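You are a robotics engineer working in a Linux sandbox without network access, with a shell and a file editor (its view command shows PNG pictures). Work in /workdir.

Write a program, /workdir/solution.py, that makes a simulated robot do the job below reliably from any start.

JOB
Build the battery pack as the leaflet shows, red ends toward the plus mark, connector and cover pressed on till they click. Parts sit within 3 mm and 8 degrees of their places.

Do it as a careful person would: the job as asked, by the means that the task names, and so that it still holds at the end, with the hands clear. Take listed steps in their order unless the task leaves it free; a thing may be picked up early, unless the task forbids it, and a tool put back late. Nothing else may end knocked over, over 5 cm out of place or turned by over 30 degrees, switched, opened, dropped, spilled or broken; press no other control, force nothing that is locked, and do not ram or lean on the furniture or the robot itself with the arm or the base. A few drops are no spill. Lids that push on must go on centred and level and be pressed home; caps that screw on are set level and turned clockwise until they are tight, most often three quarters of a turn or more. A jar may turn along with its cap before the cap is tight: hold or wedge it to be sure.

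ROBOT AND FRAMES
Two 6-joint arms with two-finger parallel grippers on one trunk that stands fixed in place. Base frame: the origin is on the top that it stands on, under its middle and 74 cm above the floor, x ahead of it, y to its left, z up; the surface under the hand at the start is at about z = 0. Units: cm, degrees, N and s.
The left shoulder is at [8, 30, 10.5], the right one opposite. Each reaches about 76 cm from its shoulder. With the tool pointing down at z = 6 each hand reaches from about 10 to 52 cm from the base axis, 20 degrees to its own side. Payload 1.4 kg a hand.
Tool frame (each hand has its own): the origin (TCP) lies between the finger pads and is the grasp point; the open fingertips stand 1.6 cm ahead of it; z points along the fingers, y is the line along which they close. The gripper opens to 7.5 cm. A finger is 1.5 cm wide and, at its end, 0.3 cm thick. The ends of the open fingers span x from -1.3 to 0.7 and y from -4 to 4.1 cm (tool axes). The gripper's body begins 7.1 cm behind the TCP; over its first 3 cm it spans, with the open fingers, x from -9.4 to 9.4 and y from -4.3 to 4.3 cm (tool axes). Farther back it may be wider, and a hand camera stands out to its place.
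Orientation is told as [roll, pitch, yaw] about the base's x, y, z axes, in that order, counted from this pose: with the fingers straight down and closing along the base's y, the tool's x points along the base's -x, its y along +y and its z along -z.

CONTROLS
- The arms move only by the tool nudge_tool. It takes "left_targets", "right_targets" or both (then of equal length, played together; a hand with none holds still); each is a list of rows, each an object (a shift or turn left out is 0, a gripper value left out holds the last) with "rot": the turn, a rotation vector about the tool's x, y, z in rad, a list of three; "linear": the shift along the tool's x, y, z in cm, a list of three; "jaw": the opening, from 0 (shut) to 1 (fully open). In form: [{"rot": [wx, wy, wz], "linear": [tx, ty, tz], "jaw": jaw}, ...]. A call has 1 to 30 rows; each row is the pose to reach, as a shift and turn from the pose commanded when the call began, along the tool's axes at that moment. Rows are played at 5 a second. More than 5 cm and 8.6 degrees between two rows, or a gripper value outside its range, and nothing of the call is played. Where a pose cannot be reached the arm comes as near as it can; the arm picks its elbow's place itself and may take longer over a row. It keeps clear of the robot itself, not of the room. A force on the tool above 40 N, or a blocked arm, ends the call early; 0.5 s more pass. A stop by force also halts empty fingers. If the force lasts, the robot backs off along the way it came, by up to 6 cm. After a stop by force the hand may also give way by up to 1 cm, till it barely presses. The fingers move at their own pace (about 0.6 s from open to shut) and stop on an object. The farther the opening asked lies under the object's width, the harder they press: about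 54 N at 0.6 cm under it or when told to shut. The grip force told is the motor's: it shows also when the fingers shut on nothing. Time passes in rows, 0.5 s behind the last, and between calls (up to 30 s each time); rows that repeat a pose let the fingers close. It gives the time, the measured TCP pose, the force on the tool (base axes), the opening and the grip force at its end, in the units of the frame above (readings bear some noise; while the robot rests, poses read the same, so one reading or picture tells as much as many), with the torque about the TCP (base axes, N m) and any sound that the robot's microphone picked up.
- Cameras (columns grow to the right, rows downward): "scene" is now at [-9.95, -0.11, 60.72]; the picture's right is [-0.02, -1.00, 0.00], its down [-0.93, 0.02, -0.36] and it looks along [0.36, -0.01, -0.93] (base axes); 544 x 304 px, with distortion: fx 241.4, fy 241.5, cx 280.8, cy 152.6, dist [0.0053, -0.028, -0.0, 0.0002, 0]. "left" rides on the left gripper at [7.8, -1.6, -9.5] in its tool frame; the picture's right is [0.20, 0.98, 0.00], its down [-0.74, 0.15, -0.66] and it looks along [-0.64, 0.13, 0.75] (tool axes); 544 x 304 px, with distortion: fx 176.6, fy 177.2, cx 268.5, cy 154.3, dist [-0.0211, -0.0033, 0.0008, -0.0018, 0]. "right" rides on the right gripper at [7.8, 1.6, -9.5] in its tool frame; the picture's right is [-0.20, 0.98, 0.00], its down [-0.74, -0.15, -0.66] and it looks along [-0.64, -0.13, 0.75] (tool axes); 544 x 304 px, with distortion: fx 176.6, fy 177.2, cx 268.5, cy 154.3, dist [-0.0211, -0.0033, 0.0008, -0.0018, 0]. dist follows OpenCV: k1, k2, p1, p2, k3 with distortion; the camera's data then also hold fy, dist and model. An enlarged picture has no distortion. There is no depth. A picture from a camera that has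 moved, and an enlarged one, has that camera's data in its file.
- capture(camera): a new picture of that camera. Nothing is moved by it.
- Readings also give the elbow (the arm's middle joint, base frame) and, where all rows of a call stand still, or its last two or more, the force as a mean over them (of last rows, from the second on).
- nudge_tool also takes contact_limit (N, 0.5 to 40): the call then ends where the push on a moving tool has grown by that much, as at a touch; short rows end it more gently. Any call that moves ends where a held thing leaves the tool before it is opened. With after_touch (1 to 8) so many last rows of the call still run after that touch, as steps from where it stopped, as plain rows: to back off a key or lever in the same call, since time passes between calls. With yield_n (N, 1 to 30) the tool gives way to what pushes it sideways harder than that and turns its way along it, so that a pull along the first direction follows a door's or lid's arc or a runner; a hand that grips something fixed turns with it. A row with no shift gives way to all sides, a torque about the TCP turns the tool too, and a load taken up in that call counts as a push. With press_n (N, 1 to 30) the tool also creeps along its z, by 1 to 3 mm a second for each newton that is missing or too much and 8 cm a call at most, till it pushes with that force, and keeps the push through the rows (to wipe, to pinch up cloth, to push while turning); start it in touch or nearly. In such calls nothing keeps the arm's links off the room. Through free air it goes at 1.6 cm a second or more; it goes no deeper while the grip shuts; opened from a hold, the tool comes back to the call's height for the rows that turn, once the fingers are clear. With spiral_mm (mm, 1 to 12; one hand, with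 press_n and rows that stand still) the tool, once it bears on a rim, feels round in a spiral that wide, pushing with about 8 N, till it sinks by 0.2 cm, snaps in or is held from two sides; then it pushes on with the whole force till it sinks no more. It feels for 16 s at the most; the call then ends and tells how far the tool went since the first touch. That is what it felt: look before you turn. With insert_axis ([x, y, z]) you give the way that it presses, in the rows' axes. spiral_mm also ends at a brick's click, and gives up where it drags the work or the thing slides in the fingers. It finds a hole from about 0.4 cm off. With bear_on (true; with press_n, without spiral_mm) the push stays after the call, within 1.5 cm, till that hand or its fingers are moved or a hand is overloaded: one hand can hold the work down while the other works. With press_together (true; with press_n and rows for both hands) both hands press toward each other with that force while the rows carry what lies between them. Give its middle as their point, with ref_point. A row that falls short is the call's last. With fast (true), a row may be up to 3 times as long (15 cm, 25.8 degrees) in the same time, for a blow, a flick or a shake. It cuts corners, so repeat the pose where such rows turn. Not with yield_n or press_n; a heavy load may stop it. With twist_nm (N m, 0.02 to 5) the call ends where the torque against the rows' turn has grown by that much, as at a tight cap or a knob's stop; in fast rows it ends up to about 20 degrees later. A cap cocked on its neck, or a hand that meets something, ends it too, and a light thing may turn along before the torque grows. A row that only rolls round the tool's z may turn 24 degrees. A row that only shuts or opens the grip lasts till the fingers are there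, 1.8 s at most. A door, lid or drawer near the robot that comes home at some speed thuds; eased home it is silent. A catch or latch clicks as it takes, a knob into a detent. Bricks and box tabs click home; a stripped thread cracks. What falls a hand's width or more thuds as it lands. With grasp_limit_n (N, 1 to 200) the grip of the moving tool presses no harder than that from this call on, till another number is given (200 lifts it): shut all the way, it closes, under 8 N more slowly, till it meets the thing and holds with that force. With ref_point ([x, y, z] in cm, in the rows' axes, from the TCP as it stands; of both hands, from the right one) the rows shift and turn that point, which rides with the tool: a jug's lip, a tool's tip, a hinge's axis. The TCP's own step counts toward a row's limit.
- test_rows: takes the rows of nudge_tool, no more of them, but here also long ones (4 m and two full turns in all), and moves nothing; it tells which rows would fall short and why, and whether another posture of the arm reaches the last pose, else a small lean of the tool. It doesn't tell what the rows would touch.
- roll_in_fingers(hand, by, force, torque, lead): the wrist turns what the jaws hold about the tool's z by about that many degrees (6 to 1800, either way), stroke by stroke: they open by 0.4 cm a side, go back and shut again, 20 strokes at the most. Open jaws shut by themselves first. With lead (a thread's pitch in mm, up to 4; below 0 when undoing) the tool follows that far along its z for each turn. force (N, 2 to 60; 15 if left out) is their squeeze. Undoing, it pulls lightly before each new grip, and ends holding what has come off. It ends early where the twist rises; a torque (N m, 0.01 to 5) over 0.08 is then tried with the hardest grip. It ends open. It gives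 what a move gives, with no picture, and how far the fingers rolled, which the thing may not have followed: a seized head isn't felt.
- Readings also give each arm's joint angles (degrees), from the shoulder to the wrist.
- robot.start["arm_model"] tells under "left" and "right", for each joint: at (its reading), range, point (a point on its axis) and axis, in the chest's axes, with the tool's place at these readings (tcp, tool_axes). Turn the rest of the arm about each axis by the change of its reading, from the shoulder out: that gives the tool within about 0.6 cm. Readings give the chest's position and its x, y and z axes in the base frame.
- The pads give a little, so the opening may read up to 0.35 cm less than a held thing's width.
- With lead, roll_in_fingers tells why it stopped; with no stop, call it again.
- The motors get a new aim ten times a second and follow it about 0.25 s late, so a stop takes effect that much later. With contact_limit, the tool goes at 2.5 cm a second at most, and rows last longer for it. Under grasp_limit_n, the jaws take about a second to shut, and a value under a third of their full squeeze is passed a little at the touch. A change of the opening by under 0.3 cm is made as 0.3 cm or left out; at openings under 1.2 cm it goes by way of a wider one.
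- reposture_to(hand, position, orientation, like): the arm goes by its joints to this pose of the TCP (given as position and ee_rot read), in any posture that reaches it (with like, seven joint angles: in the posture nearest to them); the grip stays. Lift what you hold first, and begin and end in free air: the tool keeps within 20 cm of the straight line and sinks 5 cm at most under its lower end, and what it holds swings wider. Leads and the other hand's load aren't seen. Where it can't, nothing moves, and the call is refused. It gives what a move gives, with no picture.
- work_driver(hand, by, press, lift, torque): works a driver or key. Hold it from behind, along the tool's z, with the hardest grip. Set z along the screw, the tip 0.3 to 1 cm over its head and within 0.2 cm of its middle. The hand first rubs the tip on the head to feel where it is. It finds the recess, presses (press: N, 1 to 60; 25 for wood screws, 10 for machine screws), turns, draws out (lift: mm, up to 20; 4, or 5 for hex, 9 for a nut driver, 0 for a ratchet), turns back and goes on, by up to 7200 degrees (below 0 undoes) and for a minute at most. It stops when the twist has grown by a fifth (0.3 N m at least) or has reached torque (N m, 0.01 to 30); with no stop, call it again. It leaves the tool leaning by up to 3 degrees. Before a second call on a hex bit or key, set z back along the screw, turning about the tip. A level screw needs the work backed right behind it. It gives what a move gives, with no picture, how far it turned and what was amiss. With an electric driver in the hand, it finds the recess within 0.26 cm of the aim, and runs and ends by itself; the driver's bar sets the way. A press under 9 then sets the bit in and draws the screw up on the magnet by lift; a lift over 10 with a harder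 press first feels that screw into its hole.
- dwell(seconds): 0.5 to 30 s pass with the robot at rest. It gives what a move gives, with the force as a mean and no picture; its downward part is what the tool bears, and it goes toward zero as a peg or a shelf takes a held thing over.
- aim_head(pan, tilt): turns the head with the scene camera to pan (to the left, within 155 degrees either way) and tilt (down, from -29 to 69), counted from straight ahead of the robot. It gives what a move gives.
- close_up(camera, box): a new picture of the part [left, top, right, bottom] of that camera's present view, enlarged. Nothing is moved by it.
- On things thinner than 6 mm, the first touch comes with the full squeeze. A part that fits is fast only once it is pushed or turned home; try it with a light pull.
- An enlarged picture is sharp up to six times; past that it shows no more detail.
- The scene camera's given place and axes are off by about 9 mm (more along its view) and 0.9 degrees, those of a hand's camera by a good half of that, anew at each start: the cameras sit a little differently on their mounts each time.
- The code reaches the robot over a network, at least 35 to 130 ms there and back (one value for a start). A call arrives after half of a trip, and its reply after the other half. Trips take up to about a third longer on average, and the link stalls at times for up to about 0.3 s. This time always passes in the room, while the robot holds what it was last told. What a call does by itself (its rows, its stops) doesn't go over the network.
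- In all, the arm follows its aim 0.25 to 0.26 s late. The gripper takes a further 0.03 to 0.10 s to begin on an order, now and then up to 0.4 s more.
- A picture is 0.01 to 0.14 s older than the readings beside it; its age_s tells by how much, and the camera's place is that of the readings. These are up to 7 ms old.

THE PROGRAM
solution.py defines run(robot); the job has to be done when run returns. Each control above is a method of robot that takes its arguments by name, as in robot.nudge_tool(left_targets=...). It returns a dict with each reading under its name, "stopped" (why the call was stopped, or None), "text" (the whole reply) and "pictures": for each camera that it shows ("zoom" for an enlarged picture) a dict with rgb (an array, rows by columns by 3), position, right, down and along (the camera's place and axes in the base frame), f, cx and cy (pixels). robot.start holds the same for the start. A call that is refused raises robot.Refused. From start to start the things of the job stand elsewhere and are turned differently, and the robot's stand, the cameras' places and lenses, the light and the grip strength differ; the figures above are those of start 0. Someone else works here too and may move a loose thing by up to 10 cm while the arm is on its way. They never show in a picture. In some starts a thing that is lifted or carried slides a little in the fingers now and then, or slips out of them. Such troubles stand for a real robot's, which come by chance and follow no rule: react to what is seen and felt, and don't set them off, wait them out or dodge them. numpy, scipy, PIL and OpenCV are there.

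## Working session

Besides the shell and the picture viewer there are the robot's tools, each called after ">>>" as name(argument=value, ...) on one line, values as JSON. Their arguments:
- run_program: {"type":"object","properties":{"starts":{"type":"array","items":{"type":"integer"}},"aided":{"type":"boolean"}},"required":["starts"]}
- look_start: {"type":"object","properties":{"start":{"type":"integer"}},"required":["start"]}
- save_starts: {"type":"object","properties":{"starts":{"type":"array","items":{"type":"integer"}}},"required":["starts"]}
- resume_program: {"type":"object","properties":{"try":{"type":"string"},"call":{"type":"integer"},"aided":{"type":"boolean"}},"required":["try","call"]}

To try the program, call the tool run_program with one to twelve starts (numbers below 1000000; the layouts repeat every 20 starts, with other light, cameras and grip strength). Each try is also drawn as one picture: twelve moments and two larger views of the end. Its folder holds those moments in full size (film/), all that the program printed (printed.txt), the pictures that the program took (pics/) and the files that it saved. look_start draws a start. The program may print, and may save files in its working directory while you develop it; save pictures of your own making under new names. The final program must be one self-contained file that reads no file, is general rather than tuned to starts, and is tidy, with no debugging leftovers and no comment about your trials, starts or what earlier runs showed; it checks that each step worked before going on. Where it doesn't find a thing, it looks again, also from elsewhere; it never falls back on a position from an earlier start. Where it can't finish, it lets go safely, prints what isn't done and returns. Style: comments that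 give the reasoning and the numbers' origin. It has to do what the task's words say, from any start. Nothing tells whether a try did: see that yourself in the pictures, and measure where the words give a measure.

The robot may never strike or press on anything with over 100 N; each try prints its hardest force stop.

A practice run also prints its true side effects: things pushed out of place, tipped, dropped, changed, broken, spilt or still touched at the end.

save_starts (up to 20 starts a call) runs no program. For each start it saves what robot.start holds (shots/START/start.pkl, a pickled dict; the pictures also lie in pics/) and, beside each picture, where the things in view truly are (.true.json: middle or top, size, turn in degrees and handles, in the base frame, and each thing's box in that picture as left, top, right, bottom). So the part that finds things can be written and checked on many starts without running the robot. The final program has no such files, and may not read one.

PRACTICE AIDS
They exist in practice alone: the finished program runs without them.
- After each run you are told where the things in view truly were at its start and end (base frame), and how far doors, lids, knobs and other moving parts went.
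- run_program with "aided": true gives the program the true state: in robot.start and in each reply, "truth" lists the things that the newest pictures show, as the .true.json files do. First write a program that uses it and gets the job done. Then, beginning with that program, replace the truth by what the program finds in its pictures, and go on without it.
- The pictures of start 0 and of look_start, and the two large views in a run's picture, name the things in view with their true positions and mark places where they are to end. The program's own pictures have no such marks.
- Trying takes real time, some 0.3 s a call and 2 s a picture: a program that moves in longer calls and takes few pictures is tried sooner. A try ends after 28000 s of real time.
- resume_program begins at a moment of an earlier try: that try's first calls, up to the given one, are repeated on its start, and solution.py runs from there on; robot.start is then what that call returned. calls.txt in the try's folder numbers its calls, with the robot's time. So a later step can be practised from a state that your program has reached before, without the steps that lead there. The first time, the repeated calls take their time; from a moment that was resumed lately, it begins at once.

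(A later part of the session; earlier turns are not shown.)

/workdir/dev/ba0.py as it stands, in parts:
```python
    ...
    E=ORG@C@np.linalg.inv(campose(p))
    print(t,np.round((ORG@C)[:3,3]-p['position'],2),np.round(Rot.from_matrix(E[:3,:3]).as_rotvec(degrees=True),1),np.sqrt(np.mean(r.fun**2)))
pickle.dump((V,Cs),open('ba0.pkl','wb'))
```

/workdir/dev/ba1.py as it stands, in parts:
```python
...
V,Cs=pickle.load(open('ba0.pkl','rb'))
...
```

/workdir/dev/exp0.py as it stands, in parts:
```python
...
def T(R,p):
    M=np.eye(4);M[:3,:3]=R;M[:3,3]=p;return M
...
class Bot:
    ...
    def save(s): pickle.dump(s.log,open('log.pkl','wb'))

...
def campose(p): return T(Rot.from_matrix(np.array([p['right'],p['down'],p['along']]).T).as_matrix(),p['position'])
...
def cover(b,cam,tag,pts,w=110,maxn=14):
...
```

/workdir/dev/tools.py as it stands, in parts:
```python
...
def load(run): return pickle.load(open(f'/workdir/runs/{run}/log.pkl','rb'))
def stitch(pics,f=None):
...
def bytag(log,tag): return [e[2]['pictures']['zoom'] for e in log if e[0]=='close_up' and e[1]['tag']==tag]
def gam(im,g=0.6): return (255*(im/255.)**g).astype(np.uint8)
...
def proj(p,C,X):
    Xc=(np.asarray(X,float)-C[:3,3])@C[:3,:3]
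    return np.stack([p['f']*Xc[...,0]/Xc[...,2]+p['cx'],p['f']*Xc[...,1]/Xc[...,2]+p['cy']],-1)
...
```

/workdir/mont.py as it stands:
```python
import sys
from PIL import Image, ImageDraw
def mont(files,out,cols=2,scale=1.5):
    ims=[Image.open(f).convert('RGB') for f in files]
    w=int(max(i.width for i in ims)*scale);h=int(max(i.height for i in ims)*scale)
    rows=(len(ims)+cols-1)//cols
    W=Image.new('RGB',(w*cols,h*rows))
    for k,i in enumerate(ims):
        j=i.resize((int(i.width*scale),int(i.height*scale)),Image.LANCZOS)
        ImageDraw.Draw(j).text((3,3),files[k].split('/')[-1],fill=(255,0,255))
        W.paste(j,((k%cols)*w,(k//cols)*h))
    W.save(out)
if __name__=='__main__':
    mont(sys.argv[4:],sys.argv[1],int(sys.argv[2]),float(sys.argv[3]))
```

```bash
cd /workdir/dev; df -h /workdir | tail -1; du -sh ../runs/*; python3 - <<'E'
from ba1 import *
def col(t,X,ref):
    im=cv2.blur(V[t]['rgb'].astype(np.float32),(3,3));g=lambda X:ndi.map_coordinates(im[...,0],proj(V[t],Cs[t],[X]).T[::-1],order=1)
    f=lambda X:np.array([ndi.map_coordinates(im[...,c],proj(V[t],Cs[t],[X]).T[::-1],order=1)[0] for c in range(3)])
    return f(X)/f(ref)
ref=[-7,0,0]
for n,X in dict(blue=[-4,0,.8],blueside=[-5.1,0,.4],floor=[-1.2,0,.98],rib=[-.37,0,1.88],ribside=[-.525,0,1.4],wall=[-2.95,0,1.4],plus=[-4.55,-11.2,.8],minus=[-4.4,10.6,.8],white=[-3.75,10.67,.8],screw=[-4.52,13.9,.8],
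  mat=[-12,-3.5,.5],teal=[-12.7,-.5,2.35],red=[-15.4,-.5,2.35],wtop=[-12.7,-6.5,2.35],rtop=[-12.7,-11.7,2.35],btop=[-12.7,-16.9,2.35],bside=[-14,-16.7,2.15],rside=[-14,-11.5,2.15]).items():
    print(n,np.round(col('s',X,ref),2),np.round(col('d',X,ref),2))
L=load('006_start7')
for t,pts in {'K2':[(200,150),(200,100),(60,300)],'B4':[(250,345),(340,330),(300,500)]}.items():
    P_=bytag(L,t);q=stitch(P_,f=np.median([p['f'] for p in P_]));im=cv2.blur(q['rgb'].astype(np.float32),(3,3))
    print(t,[np.round(im[v,u]/im[pts[-1][1],pts[-1][0]],2) for u,v in pts])
for t in V:
    if t in 'nlmj':continue
    C=T(np.eye(3),[38.6,-10,0])@Cs[t];Cr=campose(V[t]);E=C@np.linalg.inv(Cr)
    print(t,np.round(C[:3,3]-Cr[:3,3],2),np.round(Rot.from_matrix(E[:3,:3]).as_rotvec(degrees=True),1))
E
cd /tmp; python3 /workdir/mont.py m.png 2 .8 C2.png P2.png
```

```text
/dev/vda        252G  1.7G   80G   3% /
748K	../runs/002_start1
7.3M	../runs/003_start2
20M	../runs/004_start7
93M	../runs/005_start7
112M	../runs/006_start7
blue [0.23 0.62 1.04] [0.13 0.43 0.71]
blueside [0.1  0.32 0.53] [0.09 0.33 0.56]
floor [0.32 0.33 0.38] [0.17 0.17 0.19]
rib [0.36 0.37 0.42] [0.29 0.31 0.34]
ribside [0.08 0.09 0.1 ] [0.09 0.09 0.1 ]
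wall [0.12 0.18 0.27] [0.11 0.13 0.17]
plus [1.02 0.31 0.3 ] [0.94 0.26 0.24]
minus [0.33 0.59 1.25] [0.34 0.64 1.38]
white [1.16 1.23 1.46] [1.29 1.38 1.64]
screw [0.89 0.9  0.94] [0.87 0.89 0.91]
mat [1.08 0.84 1.01] [1.09 0.84 1.02]
teal [0.34 0.88 0.89] [0. 0. 0.]
red [1.08 0.36 0.35] [0. 0. 0.]
wtop [1.14 1.18 1.31] [0.92 0.75 0.87]
rtop [0.99 0.35 0.35] [1.04 0.81 0.97]
btop [0.37 0.51 1.04] [0. 0. 0.]
bside [0.33 0.45 0.95] [0. 0. 0.]
rside [0.88 0.32 0.34] [0. 0. 0.]
K2 [array([1.15, 0.89, 0.27], dtype=float32), array([1.13, 0.87, 0.27], dtype=float32), array([1., 1., 1.], dtype=float32)]
B4 [array([0.5 , 0.59, 0.52], dtype=float32), array([0.38, 0.37, 0.38], dtype=float32), array([1., 1., 1.], dtype=float32)]
s [-0.    0.7   0.26] [ 0.   0.4 -0.6]
a [ 0.02  0.42 -0.56] [ 2.  -2.7 -2.1]
b [ 0.02  0.4  -0.45] [ 1.7 -2.9 -1.8]
c [-0.02  0.51 -0.32] [ 2.6 -2.1 -1.9]
d [-0.03  0.59 -0.08] [ 2.9 -2.2 -1.7]
e [-0.6   0.6  -0.66] [ 2.8 -2.3 -2. ]
f [-0.65  0.55 -0.85] [ 3.1 -1.9 -2.1]
g [-0.53  0.59 -0.58] [ 2.6 -2.6 -1.9]
h [-0.77  0.3  -0.25] [ 3.2 -1.9 -2.1]
i [ 0.9   0.23 -0.25] [ 2.  -0.5  0.1]
k [-0.52  0.42 -0.62] [ 2.4 -2.8 -2.1]
o [-0.68  0.38 -0.21] [ 2.7 -2.4 -1.8]
```

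View /tmp/m.png

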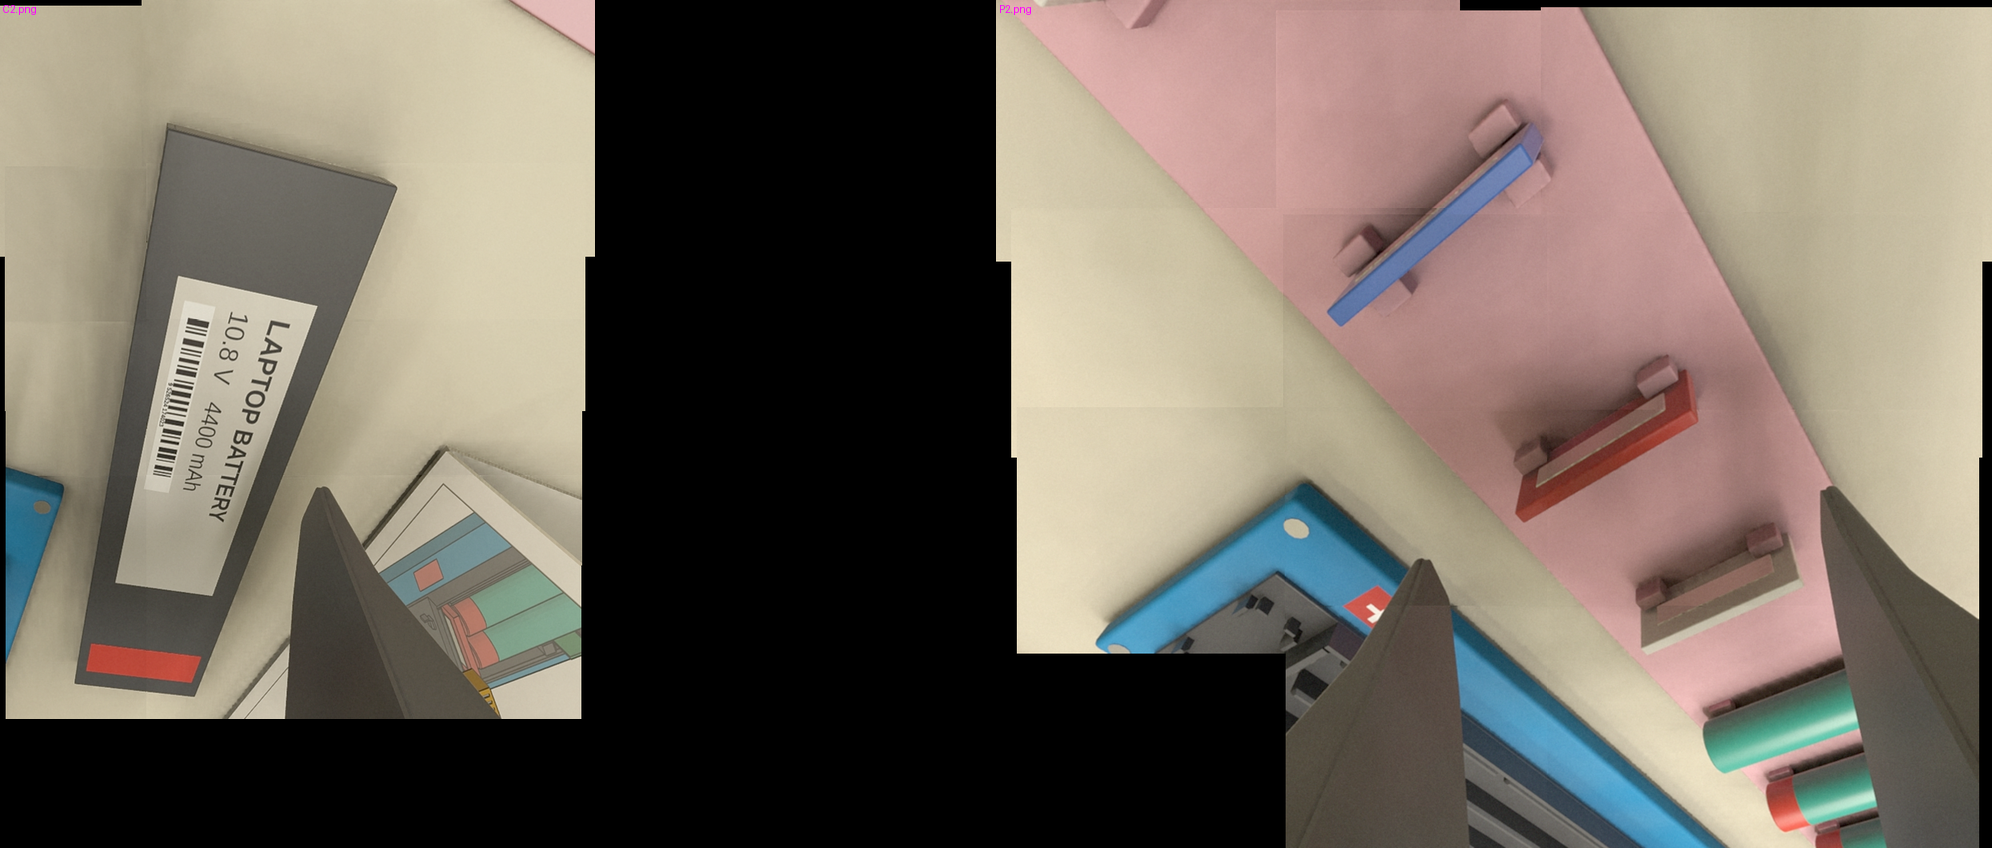

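```bash
mkdir -p /workdir/dev/src; cd /workdir/dev/src; cat > 00_head.py <<'E'
"""Builds the battery pack: board, four contact plates, six cells, connector, cover.

The seats leave about half a millimetre of play and the arms are read some millimetres
wrong, so nothing is placed by the readings alone. Shape models of the jig and the parts
are fitted to the edges in enlarged pictures; the hand camera then tells where the held
part stands over its seat, and the arm is corrected until both agree.

All poses are 4 x 4 matrices in the jig's frame: origin on the table under the middle of
the case, z up, y along the case toward the minus mark. Units: cm, degrees, N.
"""
import itertools

import cv2
import numpy as np
from scipy.spatial import ConvexHull
from scipy.spatial.transform import Rotation

X, Y, Z = np.eye(3)
inv = np.linalg.inv
norm = np.linalg.norm


# ---------------------------------------------------------------------------- geometry

def frame(at=(0, 0, 0), axes=np.eye(3)):
    """The pose with this origin and these axes (as columns)."""
    pose = np.eye(4)
    pose[:3, :3], pose[:3, 3] = axes, at
    return pose


def turn(vector):
    """The pose that turns by this rotation vector (degrees)."""
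    return frame(axes=Rotation.from_rotvec(np.radians(vector)).as_matrix())


def turn_of(pose):
    """The rotation vector (degrees) of a pose."""
    return Rotation.from_matrix(pose[:3, :3]).as_rotvec(degrees=True)


def carry(pose, points):
    """Points of a pose's frame, told in the frame around it."""
    return np.asarray(points, float) @ pose[:3, :3].T + pose[:3, 3]


def shifted(pose, by):
    """The pose moved by a vector of the frame around it."""
    return frame(by) @ pose


def displaced(step, pivot):
    """The motion that shifts by step[:3] and turns by step[3:], in and about a pivot pose."""
    return pivot @ frame(step[:3]) @ turn(step[3:]) @ inv(pivot)


def between(a, b):
    """Shift and turn, in the outer frame's axes, that bring pose a to pose b."""
    return np.r_[b[:3, 3] - a[:3, 3], turn_of(b @ inv(a))]


def moved(pose, step):
    """The pose shifted and turned (about its own origin) in the outer frame's axes."""
    return displaced(step, frame(pose[:3, 3])) @ pose


def unit(v):
    return v / np.maximum(norm(v, axis=-1, keepdims=True), 1e-9)


def angle(a, b):
    return np.degrees(np.arccos(np.clip(unit(a) @ unit(b), -1, 1)))

E
cat > 10_shapes.py <<'E'

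# ------------------------------------------------------------------------------ shapes

# Colours of upward faces as the cameras show them, with the table counted as 1, 1, 1.
TABLE, WHITE, STEEL = (1, 1, 1), (1.15, 1.2, 1.3), (1, 1, 1.05)
BLACK, DARK, PINK = (.33, .34, .38), (.2, .2, .22), (1.08, .84, 1.01)
JIG_BLUE, BLUE, RED = (.2, .6, 1), (.35, .5, 1.04), (1.02, .32, .31)
TEAL, GREEN, YELLOW = (.32, .85, .85), (.25, .55, .36), (1.15, .88, .25)


class Solid:
    """A convex piece of one colour. A print lies flat on another piece and hides nothing."""

    def __init__(self, corners, colour, radius=0., is_print=False):
        corners = np.array(corners, float)
        self.corners, self.colour = corners, np.array(colour, float)
        self.radius, self.is_print = radius, is_print
        hull = ConvexHull(corners)
        _, first, face = np.unique(np.round(hull.equations, 4) + 0., axis=0,
                                   return_index=True, return_inverse=True)
        self.planes, face = hull.equations[first], face.ravel()
        self.edges = []         # both ends and the normals of both faces
        for i, (triangle, neighbours) in enumerate(zip(hull.simplices, hull.neighbors)):
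            for k, j in enumerate(neighbours):
                if face[i] < face[j]:
                    self.edges.append([*corners[np.delete(triangle, k)],
                                       self.planes[face[i], :3], self.planes[face[j], :3]])


def box(x, y, z, colour, **options):
    return Solid(list(itertools.product(x, y, z)), colour, **options)


def centred(size, colour, **options):
    return box(*[(-s / 2, s / 2) for s in size], colour, **options)


def prism(axis, span, middle, radius, colour, sides=24, **options):
    """A cylinder along one axis; middle holds its other two coordinates."""
    ring = [(middle[0] + radius * np.cos(a), middle[1] + radius * np.sin(a))
            for a in np.linspace(0, 2 * np.pi, sides, endpoint=False)]
    return Solid([np.insert(p, axis, s) for p in ring for s in span], colour, **options)


class Shape:
    """A rigid thing made of solids."""

    def __init__(self, solids):
        self.bulk = [s for s in solids if not s.is_print]
        corners = np.vstack([s.corners for s in self.bulk])
        self.low, self.high = corners.min(0), corners.max(0)
        self.size = self.high - self.low
        self.box = np.array(list(itertools.product(*zip(self.low, self.high))))
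        most = max(len(s.planes) for s in self.bulk)
        self.planes = np.array([np.resize(s.planes, (most, 4)) for s in self.bulk], np.float32)
        self.colours = np.array([s.colour for s in self.bulk])
        ordered = self.bulk + [s for s in solids if s.is_print]
        self.edges = np.array([e for s in ordered for e in s.edges])
        self.owner = np.array([i for i, s in enumerate(ordered) for _ in s.edges])
        self.edge_colour = np.array([s.colour for s in ordered])[self.owner]
        self.edge_radius = np.array([s.radius for s in ordered])[self.owner]
        self.edge_is_print = self.owner >= len(self.bulk)

    def cast(self, pose, eye, rays, skip=None):
        """Distance and colour at which rays meet the shape; skip names a solid for each ray."""
        depth, colour = np.full(len(rays), np.inf), np.zeros((len(rays), 3))
        eye, rays = carry(inv(pose), eye), rays @ pose[:3, :3] + 1e-9
        ends = (np.array([self.low, self.high])[:, None] - eye) / rays
        near = np.flatnonzero(np.maximum(ends.min(0).max(1), 0) <= ends.max(0).min(1))
        if not len(near):
            return depth, colour
        solids, faces, _ = self.planes.shape
        flat = self.planes.transpose(1, 0, 2).reshape(-1, 4)
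        slope = (flat[:, :3] @ rays[near].T.astype(np.float32)).reshape(faces, solids, -1)
        slope[slope == 0] = 1e-9
        meet = -(flat @ np.append(eye, 1).astype(np.float32)).reshape(faces, solids, 1) / slope
        entries = np.where(slope < 0, meet, -np.inf)
        enter, leave = entries.max(0), np.where(slope > 0, meet, np.inf).min(0)
        enter[(enter > leave) | (enter < 0)] = np.inf
        index = np.arange(len(near))
        if skip is not None:
            own = skip[near] < solids
            enter[skip[near][own], index[own]] = np.inf
        solid = enter.argmin(0)
        normal = self.planes[solid, entries[:, solid, index].argmax(0), :3] @ pose[:3, :3].T
        depth[near], colour[near] = enter[solid, index], lit(self.colours[solid], normal)
        return depth, colour


def lit(colour, normal):
    """The light comes from above: upright faces show about half as bright."""
    return colour * (.5 + .5 * np.clip(normal[:, 2:], -.3, 1))


# The jig and the case, measured from enlarged pictures taken all round them.
JIG_TOP, FLOOR, RIM = .8, .98, 1.88
RIB_X, CHANNEL_PITCH, PLATE_PITCH = -.372, 2.2, 7.1
BOARD_X, SOCKET_Y, SOCKET_RIM = 2.4, -12.35, 1.48


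def rib(x, y, top=RIM, lead=(1, 1, 1, 1)):
    """A wall of the case, with a lead-in of 0.09 x 0.14 on its -x, +x, -y, +y sides."""
    x, y, cut = sorted(x), sorted(y), .09 * np.array(lead)
    crest = (x[0] + cut[0], x[1] - cut[1]), (y[0] + cut[2], y[1] - cut[3]), (top,)
    return Solid([*itertools.product(x, y, (FLOOR, top - .14)), *itertools.product(*crest)], BLACK)


def jig_shape():
    ink = (JIG_TOP, JIG_TOP + .003)
    solids = [box((-5.08, 4.35), (-14.49, 14.49), (0, JIG_TOP), JIG_BLUE, radius=.2),
              box((-4.77, -3.37), (-11.453, -9.853), ink, RED, is_print=True),
              box((-3.946, -3.546), (10.257, 11.091), ink, WHITE, is_print=True),
              box((-2.95, 2.95), (-13.25, 11.2), (JIG_TOP, FLOOR), BLACK),
              box((1.975, 2.105), (-10.9, 10.9), (FLOOR, 1.66), BLACK)]
    solids += [prism(2, ink, (x, y), .304, STEEL, sides=16, is_print=True)
               for x in (-4.518, 3.785) for y in (-13.92, 13.92)]
    for x in RIB_X + CHANNEL_PITCH * np.arange(-1, 2):
        for y in PLATE_PITCH * np.arange(-1, 2):
            solids.append(rib((x - .154, x + .154), (y - 3.312, y + 3.312)))
    for s in (-1, 1):
        inward = (s > 0, s < 0)
        solids += [rib((2.7 * s, 2.95 * s), (-11.2, 11.2), lead=inward + (0, 0)),
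                   rib((-2.7, 2.7), (10.9 * s, 11.2 * s), lead=(0, 0) + inward),
                   rib((2.105, 2.7), (6.06 * s, 6.675 * s), lead=(0, 0) + inward)]
        for t in (-1, 1):
            solids += [rib((1.2 * s, 1.8 * s), SOCKET_Y + t * np.array([.636, .848]),
                           SOCKET_RIM, (0, 0, t > 0, t < 0)),
                       rib((1.835 * s, 2.047 * s), SOCKET_Y + t * np.array([.3, .6]),
                           SOCKET_RIM, inward + (0, 0))]
    return Shape(solids)


# Every part has its origin in its middle, x along its length and z up as it is built in;
# the fingers close along its y. The red end of a cell and of the cover is at +x.

def board_shape():
    return Shape([centred((12, .16, 1.8), GREEN, radius=.03)])


def plate_shape(colour):
    return Shape([centred((4.5, .4, 1.8), colour, radius=.04)])


def cell_shape():
    return Shape([prism(0, (-3.25, 2.15), (0, 0), .903, TEAL),
                  prism(0, (2.15, 3.25), (0, 0), .903, RED)])


def connector_shape():
    return Shape([centred((3.6, 1.2, 1.6), YELLOW, radius=.12)])


def cover_shape():
    return Shape([centred((22.4, 5.9, 1.2), BLACK, radius=.05)])


JIG = jig_shape()
TABLE_TOP = Shape([box((-200, 200), (-200, 200), (-1, 0), TABLE)])

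E
cat > 20_vision.py <<'E'

# ------------------------------------------------------------------- fitting to pictures

def camera_pose(picture):
    """The pose of a camera in the base frame, as the robot reads it."""
    axes = np.array([picture[k] for k in ("right", "down", "along")]).T
    return frame(picture["position"], Rotation.from_matrix(axes).as_matrix())


def chroma(colour):
    """Red-green and yellow-blue content, whatever the brightness."""
    r, g, b = np.moveaxis(colour, -1, 0)
    return np.stack([r - g, (r + g) / 2 - b], -1) / ((r + g + b)[..., None] / 3 + .08)


def contrast(step):
    """A colour step with its brightness counted down: shadows change that the most."""
    return step - .5 * step.mean(-1, keepdims=True)


class View:
    """One picture without distortion, its colours divided by the table's."""

    def __init__(self, picture, white, pose):
        rgb, self.f = picture["rgb"], picture["f"]
        self.centre = np.array([picture["cx"], picture["cy"]])
        if "dist" in picture:
            lens = [np.array([[self.f, 0, self.centre[0]], [0, fy, self.centre[1]], [0, 0, 1]])
                    for fy in (picture["fy"], self.f)]
            rgb = cv2.undistort(rgb, lens[0], np.array(picture["dist"], float), None, lens[1])
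        self.image = (rgb / white).astype(np.float32)
        self.size = np.array(rgb.shape[1::-1])
        self.pose = pose

    def project(self, points):
        local = carry(inv(self.pose), points)
        return self.f * local[..., :2] / np.maximum(local[..., 2:], 1e-3) + self.centre

    def shows(self, pixels, margin=2):
        return ((pixels > margin) & (pixels < self.size - 1 - margin)).all(-1)

    def sample(self, pixels, blur=.7):
        image = cv2.GaussianBlur(self.image, (0, 0), blur)
        pixels = pixels.astype(np.float32)
        return cv2.remap(image, pixels[..., 0], pixels[..., 1], cv2.INTER_LINEAR,
                         borderMode=cv2.BORDER_REPLICATE)


def cast_all(things, eye, rays):
    """Distance and colour at which rays first meet any of the (shape, pose) pairs."""
    depth, colour = np.full(len(rays), np.inf), np.ones((len(rays), 3))
    for shape, pose in things:
        d, c = shape.cast(pose, eye, rays)
        colour[d < depth] = c[d < depth]
        depth = np.minimum(depth, d)
    return depth, colour


def outline(shape, pose, view, others, spacing):
    """Points on the edges that the view should show.

    Gives the points, the edge's normal in the picture, and the colours expected before
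    and behind the edge along that normal.
    """
    eye = view.pose[:3, 3]
    ends, normals = carry(pose, shape.edges[:, :2]), shape.edges[:, 2:] @ pose[:3, :3].T
    facing = np.einsum("eki,ei->ek", normals, unit(eye - ends.mean(1)))
    order = np.argsort(-facing, axis=1)
    normals = np.take_along_axis(normals, order[..., None], 1)
    crease = facing.min(1) > 0
    # A rounded crease shows no sharp line, and a print has no height to show one.
    wanted = (facing.max(1) > 0) & ~(crease & (shape.edge_is_print | (shape.edge_radius > .06)))
    along = ends[:, 1] - ends[:, 0]
    sight = ends.mean(1) - eye
    pixels = view.f * norm(np.cross(along, unit(sight)), axis=1) / norm(sight, axis=1)
    count = np.where(wanted & (pixels > 1.5), np.clip(np.round(pixels / spacing), 1, 200), 0)
    count = count.astype(int)
    e = np.repeat(np.arange(len(count)), count)
    share = (np.arange(len(e)) - np.repeat(np.cumsum(count) - count, count) + .5) / count[e]
    points = ends[e, 0] + along[e] * share[:, None]
    seen = view.shows(view.project(points))
    e, points = e[seen], points[seen]
    front, back, along, crease = normals[e, 0], normals[e, 1], unit(along[e]), crease[e]
    # 'out' leads across the line of sight, away from the face that is turned to the camera.
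    out = unit(np.cross(points - eye, along))
    out *= np.sign(np.sum(out * (back - front * np.sum(front * back, 1)[:, None]), 1))[:, None]
    bulge = np.where(crease[:, None], unit(front + back), out)
    points = points + shape.edge_radius[e, None] * (bulge - front - back)
    distance = norm(points - eye, axis=1)
    rays = unit(points + out * (distance / view.f * .7)[:, None] - eye)
    depth, behind = cast_all(others, eye, rays)
    own_depth, own_colour = shape.cast(pose, eye, rays, skip=shape.owner[e])
    behind[own_depth < depth] = own_colour[own_depth < depth]
    behind[crease] = lit(shape.edge_colour[e], back)[crease]
    before = lit(shape.edge_colour[e], front)
    seen = np.minimum(depth, own_depth) > distance * (1 - 3 / view.f) - .02
    seen &= norm(behind - before, axis=1) > .12 * norm(behind + before, axis=1) / 2
    tangent = unit(view.project(points + .01 * along) - view.project(points))
    normal = tangent[:, ::-1] * (1, -1)
    side = np.sum(normal * (view.project(points + .01 * out) - view.project(points)), 1)
    return points[seen], (normal * np.sign(side)[:, None])[seen], before[seen], behind[seen]


def edge_candidates(view, pixels, normal, before, behind, reach):
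    """Places along each normal (in pixels) where the picture has the expected colour step,
    each with a score from 0 to 1."""
    step = max(1., reach / 14)
    offsets = step * np.arange(-np.ceil(reach / step) - 3, np.ceil(reach / step) + 3.5)
    line = pixels[:, None] + normal[:, None] * offsets[:, None]
    aside = normal[:, None, ::-1] * (1.5, -1.5)
    strips = view.sample(np.vstack([line - aside, line, line + aside]), .7 * step)
    profile = strips.reshape(3, *line.shape[:2], 3).mean(0)
    rise = contrast(profile[:, 2:] - profile[:, :-2])
    strength = norm(rise, axis=2)
    low, mid, high = strength[:, 1:-3], strength[:, 2:-2], strength[:, 3:-1]
    place = offsets[3:-3] + step * .5 * (low - high) / np.minimum(low - 2 * mid + high, -1e-6)
    agree = np.einsum("nki,ni->nk", unit(rise[:, 2:-2]), unit(contrast(behind - before)))
    # Under 0.012 a step is grain; from 0.05 on (a tenth of the case's grey) it is sure.
    score = ((mid >= low) & (mid > high)) * np.clip((mid - .012) / .04, 0, 1)
    score *= np.clip(agree, 0, 1) ** 3 * view.shows(line[:, 3:-3], 1)
    for side, colour in ((profile[:, 1:-5], before), (profile[:, 5:-1], behind)):
        expected = chroma(colour)[:, None]
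        score *= np.exp(-.5 * (norm(chroma(side) - expected, axis=2)
                               / (.25 + .3 * norm(expected, axis=2))) ** 2)
    best = np.argsort(-score, axis=1)[:, :6]
    return np.take_along_axis(place, best, 1), np.take_along_axis(score, best, 1)


class Fit:
    """The pose of a shape in some views, found from a guess that may be off by `spread`.

    spread holds three shifts and three turns, in and about the pivot pose. `quality` is the
    share of the expected edges that were found and `error` the spread that remains.
    """

    def __init__(self, shape, guess, views, others, spread, pivot=None, reaches=(10, 4, 2.5)):
        self.pivot = frame(guess[:3, 3]) if pivot is None else pivot
        self.spread = np.array(spread, float)
        self.step, self.pose = np.zeros(6), guess
        self.quality, self.count, self.error = 0., 0, self.spread
        for stage, reach in enumerate(reaches):
            found = [self.measure(shape, view, others, reach) for view in views]
            found = [f for f in found if f]
            if not found:
                self.quality = 0.
                return
            lever, place, score = (np.vstack(column) for column in zip(*found))
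            self.solve(lever, place, score, reach, search=stage == 0 and reach > 5)
            self.pose = displaced(self.step, self.pivot) @ guess

    def measure(self, shape, view, others, reach):
        """For each edge point: its pixels per unit of step, and its candidates."""
        points, normal, before, behind = outline(shape, self.pose, view, others, 4 + reach / 5)
        if len(points) < 4:
            return None
        pixels = view.project(points)
        pivot = self.pivot @ frame(self.step[:3])
        lever = [np.sum((view.project(carry(displaced(1e-3 * axis, pivot), points)) - pixels)
                        * normal, 1) * 1e3 for axis in np.eye(6)]
        return np.array(lever).T, *edge_candidates(view, pixels, normal, before, behind, reach)

    def solve(self, lever, place, score, reach, search):
        """Pulls the edges to their candidates, ever more narrowly."""
        prior = np.diag(1 / self.spread ** 2)
        # Neighbouring points share their errors, so many of them count for little more.
        worth = min(1., 150 / len(lever))

        def pull(step, width):
            miss = place - (lever @ step)[:, None]
            weight = score * np.exp(-.5 * (miss / width) ** 2)
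            return miss, weight, weight.sum(1)

        def merit(step, width):
            total = self.step + step
            return worth * np.log(.1 + pull(step, width)[2]).sum() - .5 * total @ prior @ total

        def settle(step, widths):
            for width in widths:
                miss, weight, total = pull(step, width)
                trust = worth * total / (total + .1) / max(width / 2, .4) ** 2
                stiffness = lever.T @ (lever * trust[:, None]) + prior
                aim = (weight * miss).sum(1) / (total + 1e-9)
                step = step + np.linalg.solve(
                    stiffness, lever.T @ (trust * aim) - prior @ (self.step + step))
            return step, stiffness

        last = max(.7, reach / 8)
        starts = [(np.zeros(6), reach / 2)]
        if search:      # a likely wrong neighbour is ruled out by trying many starting poses
            trials = np.random.default_rng(0).normal(size=(400, 6)) * self.spread
            ranked = sorted(trials, key=lambda trial: -merit(trial, reach / 5))
            starts += [(trial, reach / 4) for trial in ranked[:8]]
        results = [settle(step, np.geomspace(width, last, 10)) for step, width in starts]
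        step, stiffness = max(results, key=lambda result: merit(result[0], last))
        self.step = self.step + step
        self.count = len(lever)
        self.quality = np.mean(pull(step, max(last, 1.))[2] > .15)
        self.error = np.sqrt(np.diag(inv(stiffness)))

E
cd ..; cat > lib.py <<'E'
import glob,os,sys,pickle,time,json
for _f in sorted(glob.glob('/workdir/dev/src/*.py')): exec(compile(open(_f).read(),_f,'exec'))
from PIL import Image
np.set_printoptions(precision=3,suppress=True,linewidth=170)
def load(run): return pickle.load(open(glob.glob(f'/workdir/runs/{run}*/log.pkl')[0],'rb'))
def bytag(log,tag,name='close_up'): return [list(e[2]['pictures'].values())[0] for e in log if e[0]==name and e[1]['tag']==tag]
def draw(view,items,others=(),s=2,g=.65,sp=2.5):
    im=np.clip(view.image/max(1.,np.percentile(view.image,99.5)),0,1)**g
    im=cv2.resize((im*255).astype(np.uint8),None,fx=s,fy=s,interpolation=cv2.INTER_CUBIC)
    cols=[(255,255,0),(255,0,255),(0,255,0),(255,0,0)]
    for i,(sh,po) in enumerate(items):
        pts=outline(sh,po,view,[o for o in list(others)+list(items) if o[1] is not po],sp)[0]
        for u in np.round((view.project(pts)+.5)*s-.5).astype(int):
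            if 0<=u[0]<im.shape[1] and 0<=u[1]<im.shape[0]: im[u[1],u[0]]=cols[i%4]
    return im
def sheet(ims,cols,out='/tmp/o.png'):
    h=max(i.shape[0] for i in ims);w=max(i.shape[1] for i in ims);rows=(len(ims)+cols-1)//cols
    W=np.zeros((h*rows,w*cols,3),np.uint8)
    for k,i in enumerate(ims): W[k//cols*h:k//cols*h+i.shape[0],k%cols*w:k%cols*w+i.shape[1]]=i
    Image.fromarray(W).save(out)
E
cat > t1.py <<'E'
from lib import *
L=load('005');L2=load('006');Cs,P=pickle.load(open('ba1.pkl','rb'))
W=np.array([185,171,138.]);rng=np.random.default_rng(1)
I=np.eye(4);tab=[(TABLE_TOP,I)]
for t in 'abcdefghijklmno':
    LL=L if t<'k' else L2
    pic=bytag(LL,t,'capture')[0];C=shifted(camera_pose(pic),[-38.6,10,0])
    t0=time.time()
    v=View(pic,W,C);f=Fit(JIG,I,[v],tab,[.7,.7,.7,3,3,3],frame(C[:3,3]),reaches=(28,12,5,2.5))
    C1=inv(f.pose)@C;t1=time.time()
    vs=[View(p,W,C1) for p in bytag(LL,t)]
    f2=Fit(JIG,I,vs,tab,[.3,.3,.3,1,1,1],frame(C1[:3,3]),reaches=(5,2.5))
    C2=inv(f2.pose)@C1
    print(t,'%.2f %.2f'%(f.quality,f2.quality),f.count,f2.count,'wide-zoom',between(C2,C1),'zoom-ba',between(Cs[t],C2),'%.2f %.2f'%(t1-t0,time.time()-t1))
    Cs[t]=C2
pickle.dump(Cs,open('cs.pkl','wb'))
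E
python3 t1.py
```

```text
a 0.63 0.79 1236 10720 wide-zoom [-0.11   0.065 -0.002 -0.011 -0.413 -0.052] zoom-ba [-0.05  -0.025 -0.013  0.035 -0.136  0.021] 0.11 0.36
b 0.67 0.94 909 5675 wide-zoom [-0.143 -0.091  0.035  0.349 -0.565  0.3  ] zoom-ba [-0.019 -0.008 -0.012  0.023 -0.073  0.01 ] 0.08 0.20
c 0.63 0.74 1104 10344 wide-zoom [-0.152  0.096 -0.074 -0.145 -0.76  -0.039] zoom-ba [-0.013  0.022 -0.024 -0.069 -0.073 -0.03 ] 0.09 0.29
d 0.70 0.75 936 6641 wide-zoom [ 0.167 -0.123  0.154  0.169  0.416  0.274] zoom-ba [-0.018 -0.002 -0.002 -0.003 -0.031 -0.002] 0.08 0.29
e 0.52 0.67 832 7784 wide-zoom [-0.462 -1.556 -0.376  3.511 -1.945  1.01 ] zoom-ba [ 0.046 -0.281 -0.025  0.385  0.137  0.118] 0.08 0.24
f 0.60 0.92 793 5823 wide-zoom [-0.22  -0.069  0.024  0.265 -0.647 -0.021] zoom-ba [-0.043 -0.013 -0.033  0.076 -0.182 -0.   ] 0.07 0.17
g 0.59 0.80 953 9040 wide-zoom [-0.106  0.005  0.05   0.015 -0.259  0.036] zoom-ba [-0.066 -0.008 -0.098  0.125 -0.347  0.043] 0.08 0.23
h 0.59 0.91 854 7592 wide-zoom [-0.348 -0.119 -0.038  0.25  -1.121  0.167] zoom-ba [-0.052 -0.009 -0.036  0.059 -0.217  0.01 ] 0.08 0.26
i 0.53 0.70 903 6615 wide-zoom [-0.164  0.01   0.051 -0.037 -0.614  0.179] zoom-ba [-0.059  0.022 -0.096 -0.154 -0.33  -0.066] 0.08 0.19
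j 0.60 0.84 903 5612 wide-zoom [ 0.033 -0.013 -0.065 -0.141 -0.131  0.074] zoom-ba [ 0.199 -0.066  0.068 -0.076  0.986 -0.082] 0.08 0.18
k 0.49 0.65 942 9057 wide-zoom [ 0.092 -0.006 -0.027  0.185  0.387  0.089] zoom-ba [-0.04  -0.08  -0.007  0.106 -0.146 -0.023] 0.08 0.24
l 0.58 0.77 1115 9994 wide-zoom [ 0.011 -0.041 -0.047  0.231  0.294  0.017] zoom-ba [ 0.212 -0.019 -0.033  0.055  0.215 -0.019] 0.09 0.28
m 0.53 0.74 1249 10004 wide-zoom [ 0.114 -0.049 -0.125  0.196  0.7    0.082] zoom-ba [ 0.502  0.434  0.059 -0.988  1.309  0.138] 0.09 0.28
n 0.51 0.74 842 9097 wide-zoom [ 0.056 -0.227 -0.046  0.608  0.262  0.03 ] zoom-ba [ 0.242  0.39  -1.139  1.483  0.096  0.241] 0.08 0.24
o 0.49 0.66 1030 6460 wide-zoom [ 0.176  0.025  0.01  -0.024  0.725  0.218] zoom-ba [-0.045 -0.013  0.008  0.038 -0.198 -0.004] 0.08 0.19
```

```bash
cd /workdir/dev; cat > t2.py <<'E'
from lib import *
import tools
L=load('006')
def crop(t,c,r,s):
    P=bytag(L,t);q=tools.stitch(P,f=np.median([p['f'] for p in P]));x,y=c
    im=q['rgb'][y-r:y+r,x-r:x+r];print(t,q['f'],q['cx'],q['cy'])
    return cv2.resize(tools.gam(np.clip(im*1.5,0,255),.6),None,fx=s,fy=s,interpolation=cv2.INTER_CUBIC)
sheet([crop('F1',(300,180),70,4),crop('F1',(680,120),70,4),crop('F0',(475,150),70,4),crop('F0.25',(475,150),70,4),crop('G1',(300,400),70,4),crop('G2',(210,240),70,4)],3)
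s=L[0][2]
for h in('left','right'):
    R=Rotation.from_euler('xyz',s[h+'_ee_rot'],degrees=True).as_matrix()@np.diag([-1,1,-1]);Tt=frame(s[h+'_position'],R)
    print(inv(Tt)@camera_pose(s['pictures'][h]))
E
python3 t2.py
```

```text
F1 591.1 471.3 183.71491110365648
F1 591.1 471.3 183.71491110365648
F0 591.1 471.3 183.71491110365648
F0.25 591.1 471.3 183.71491110365648
G1 1984.1 -411.5702630652381 428.5423543076456
G2 721.55 281.97228367404085 632.5433422010641
[[ 0.202 -0.739 -0.642  7.91 ]
 [ 0.979  0.152  0.133 -1.63 ]
 [-0.001 -0.656  0.755 -9.497]
 [ 0.     0.     0.     1.   ]]
[[-0.203 -0.739 -0.643  7.804]
 [ 0.979 -0.153 -0.133  1.549]
 [-0.001 -0.656  0.754 -9.404]
 [ 0.     0.     0.     1.   ]]
```

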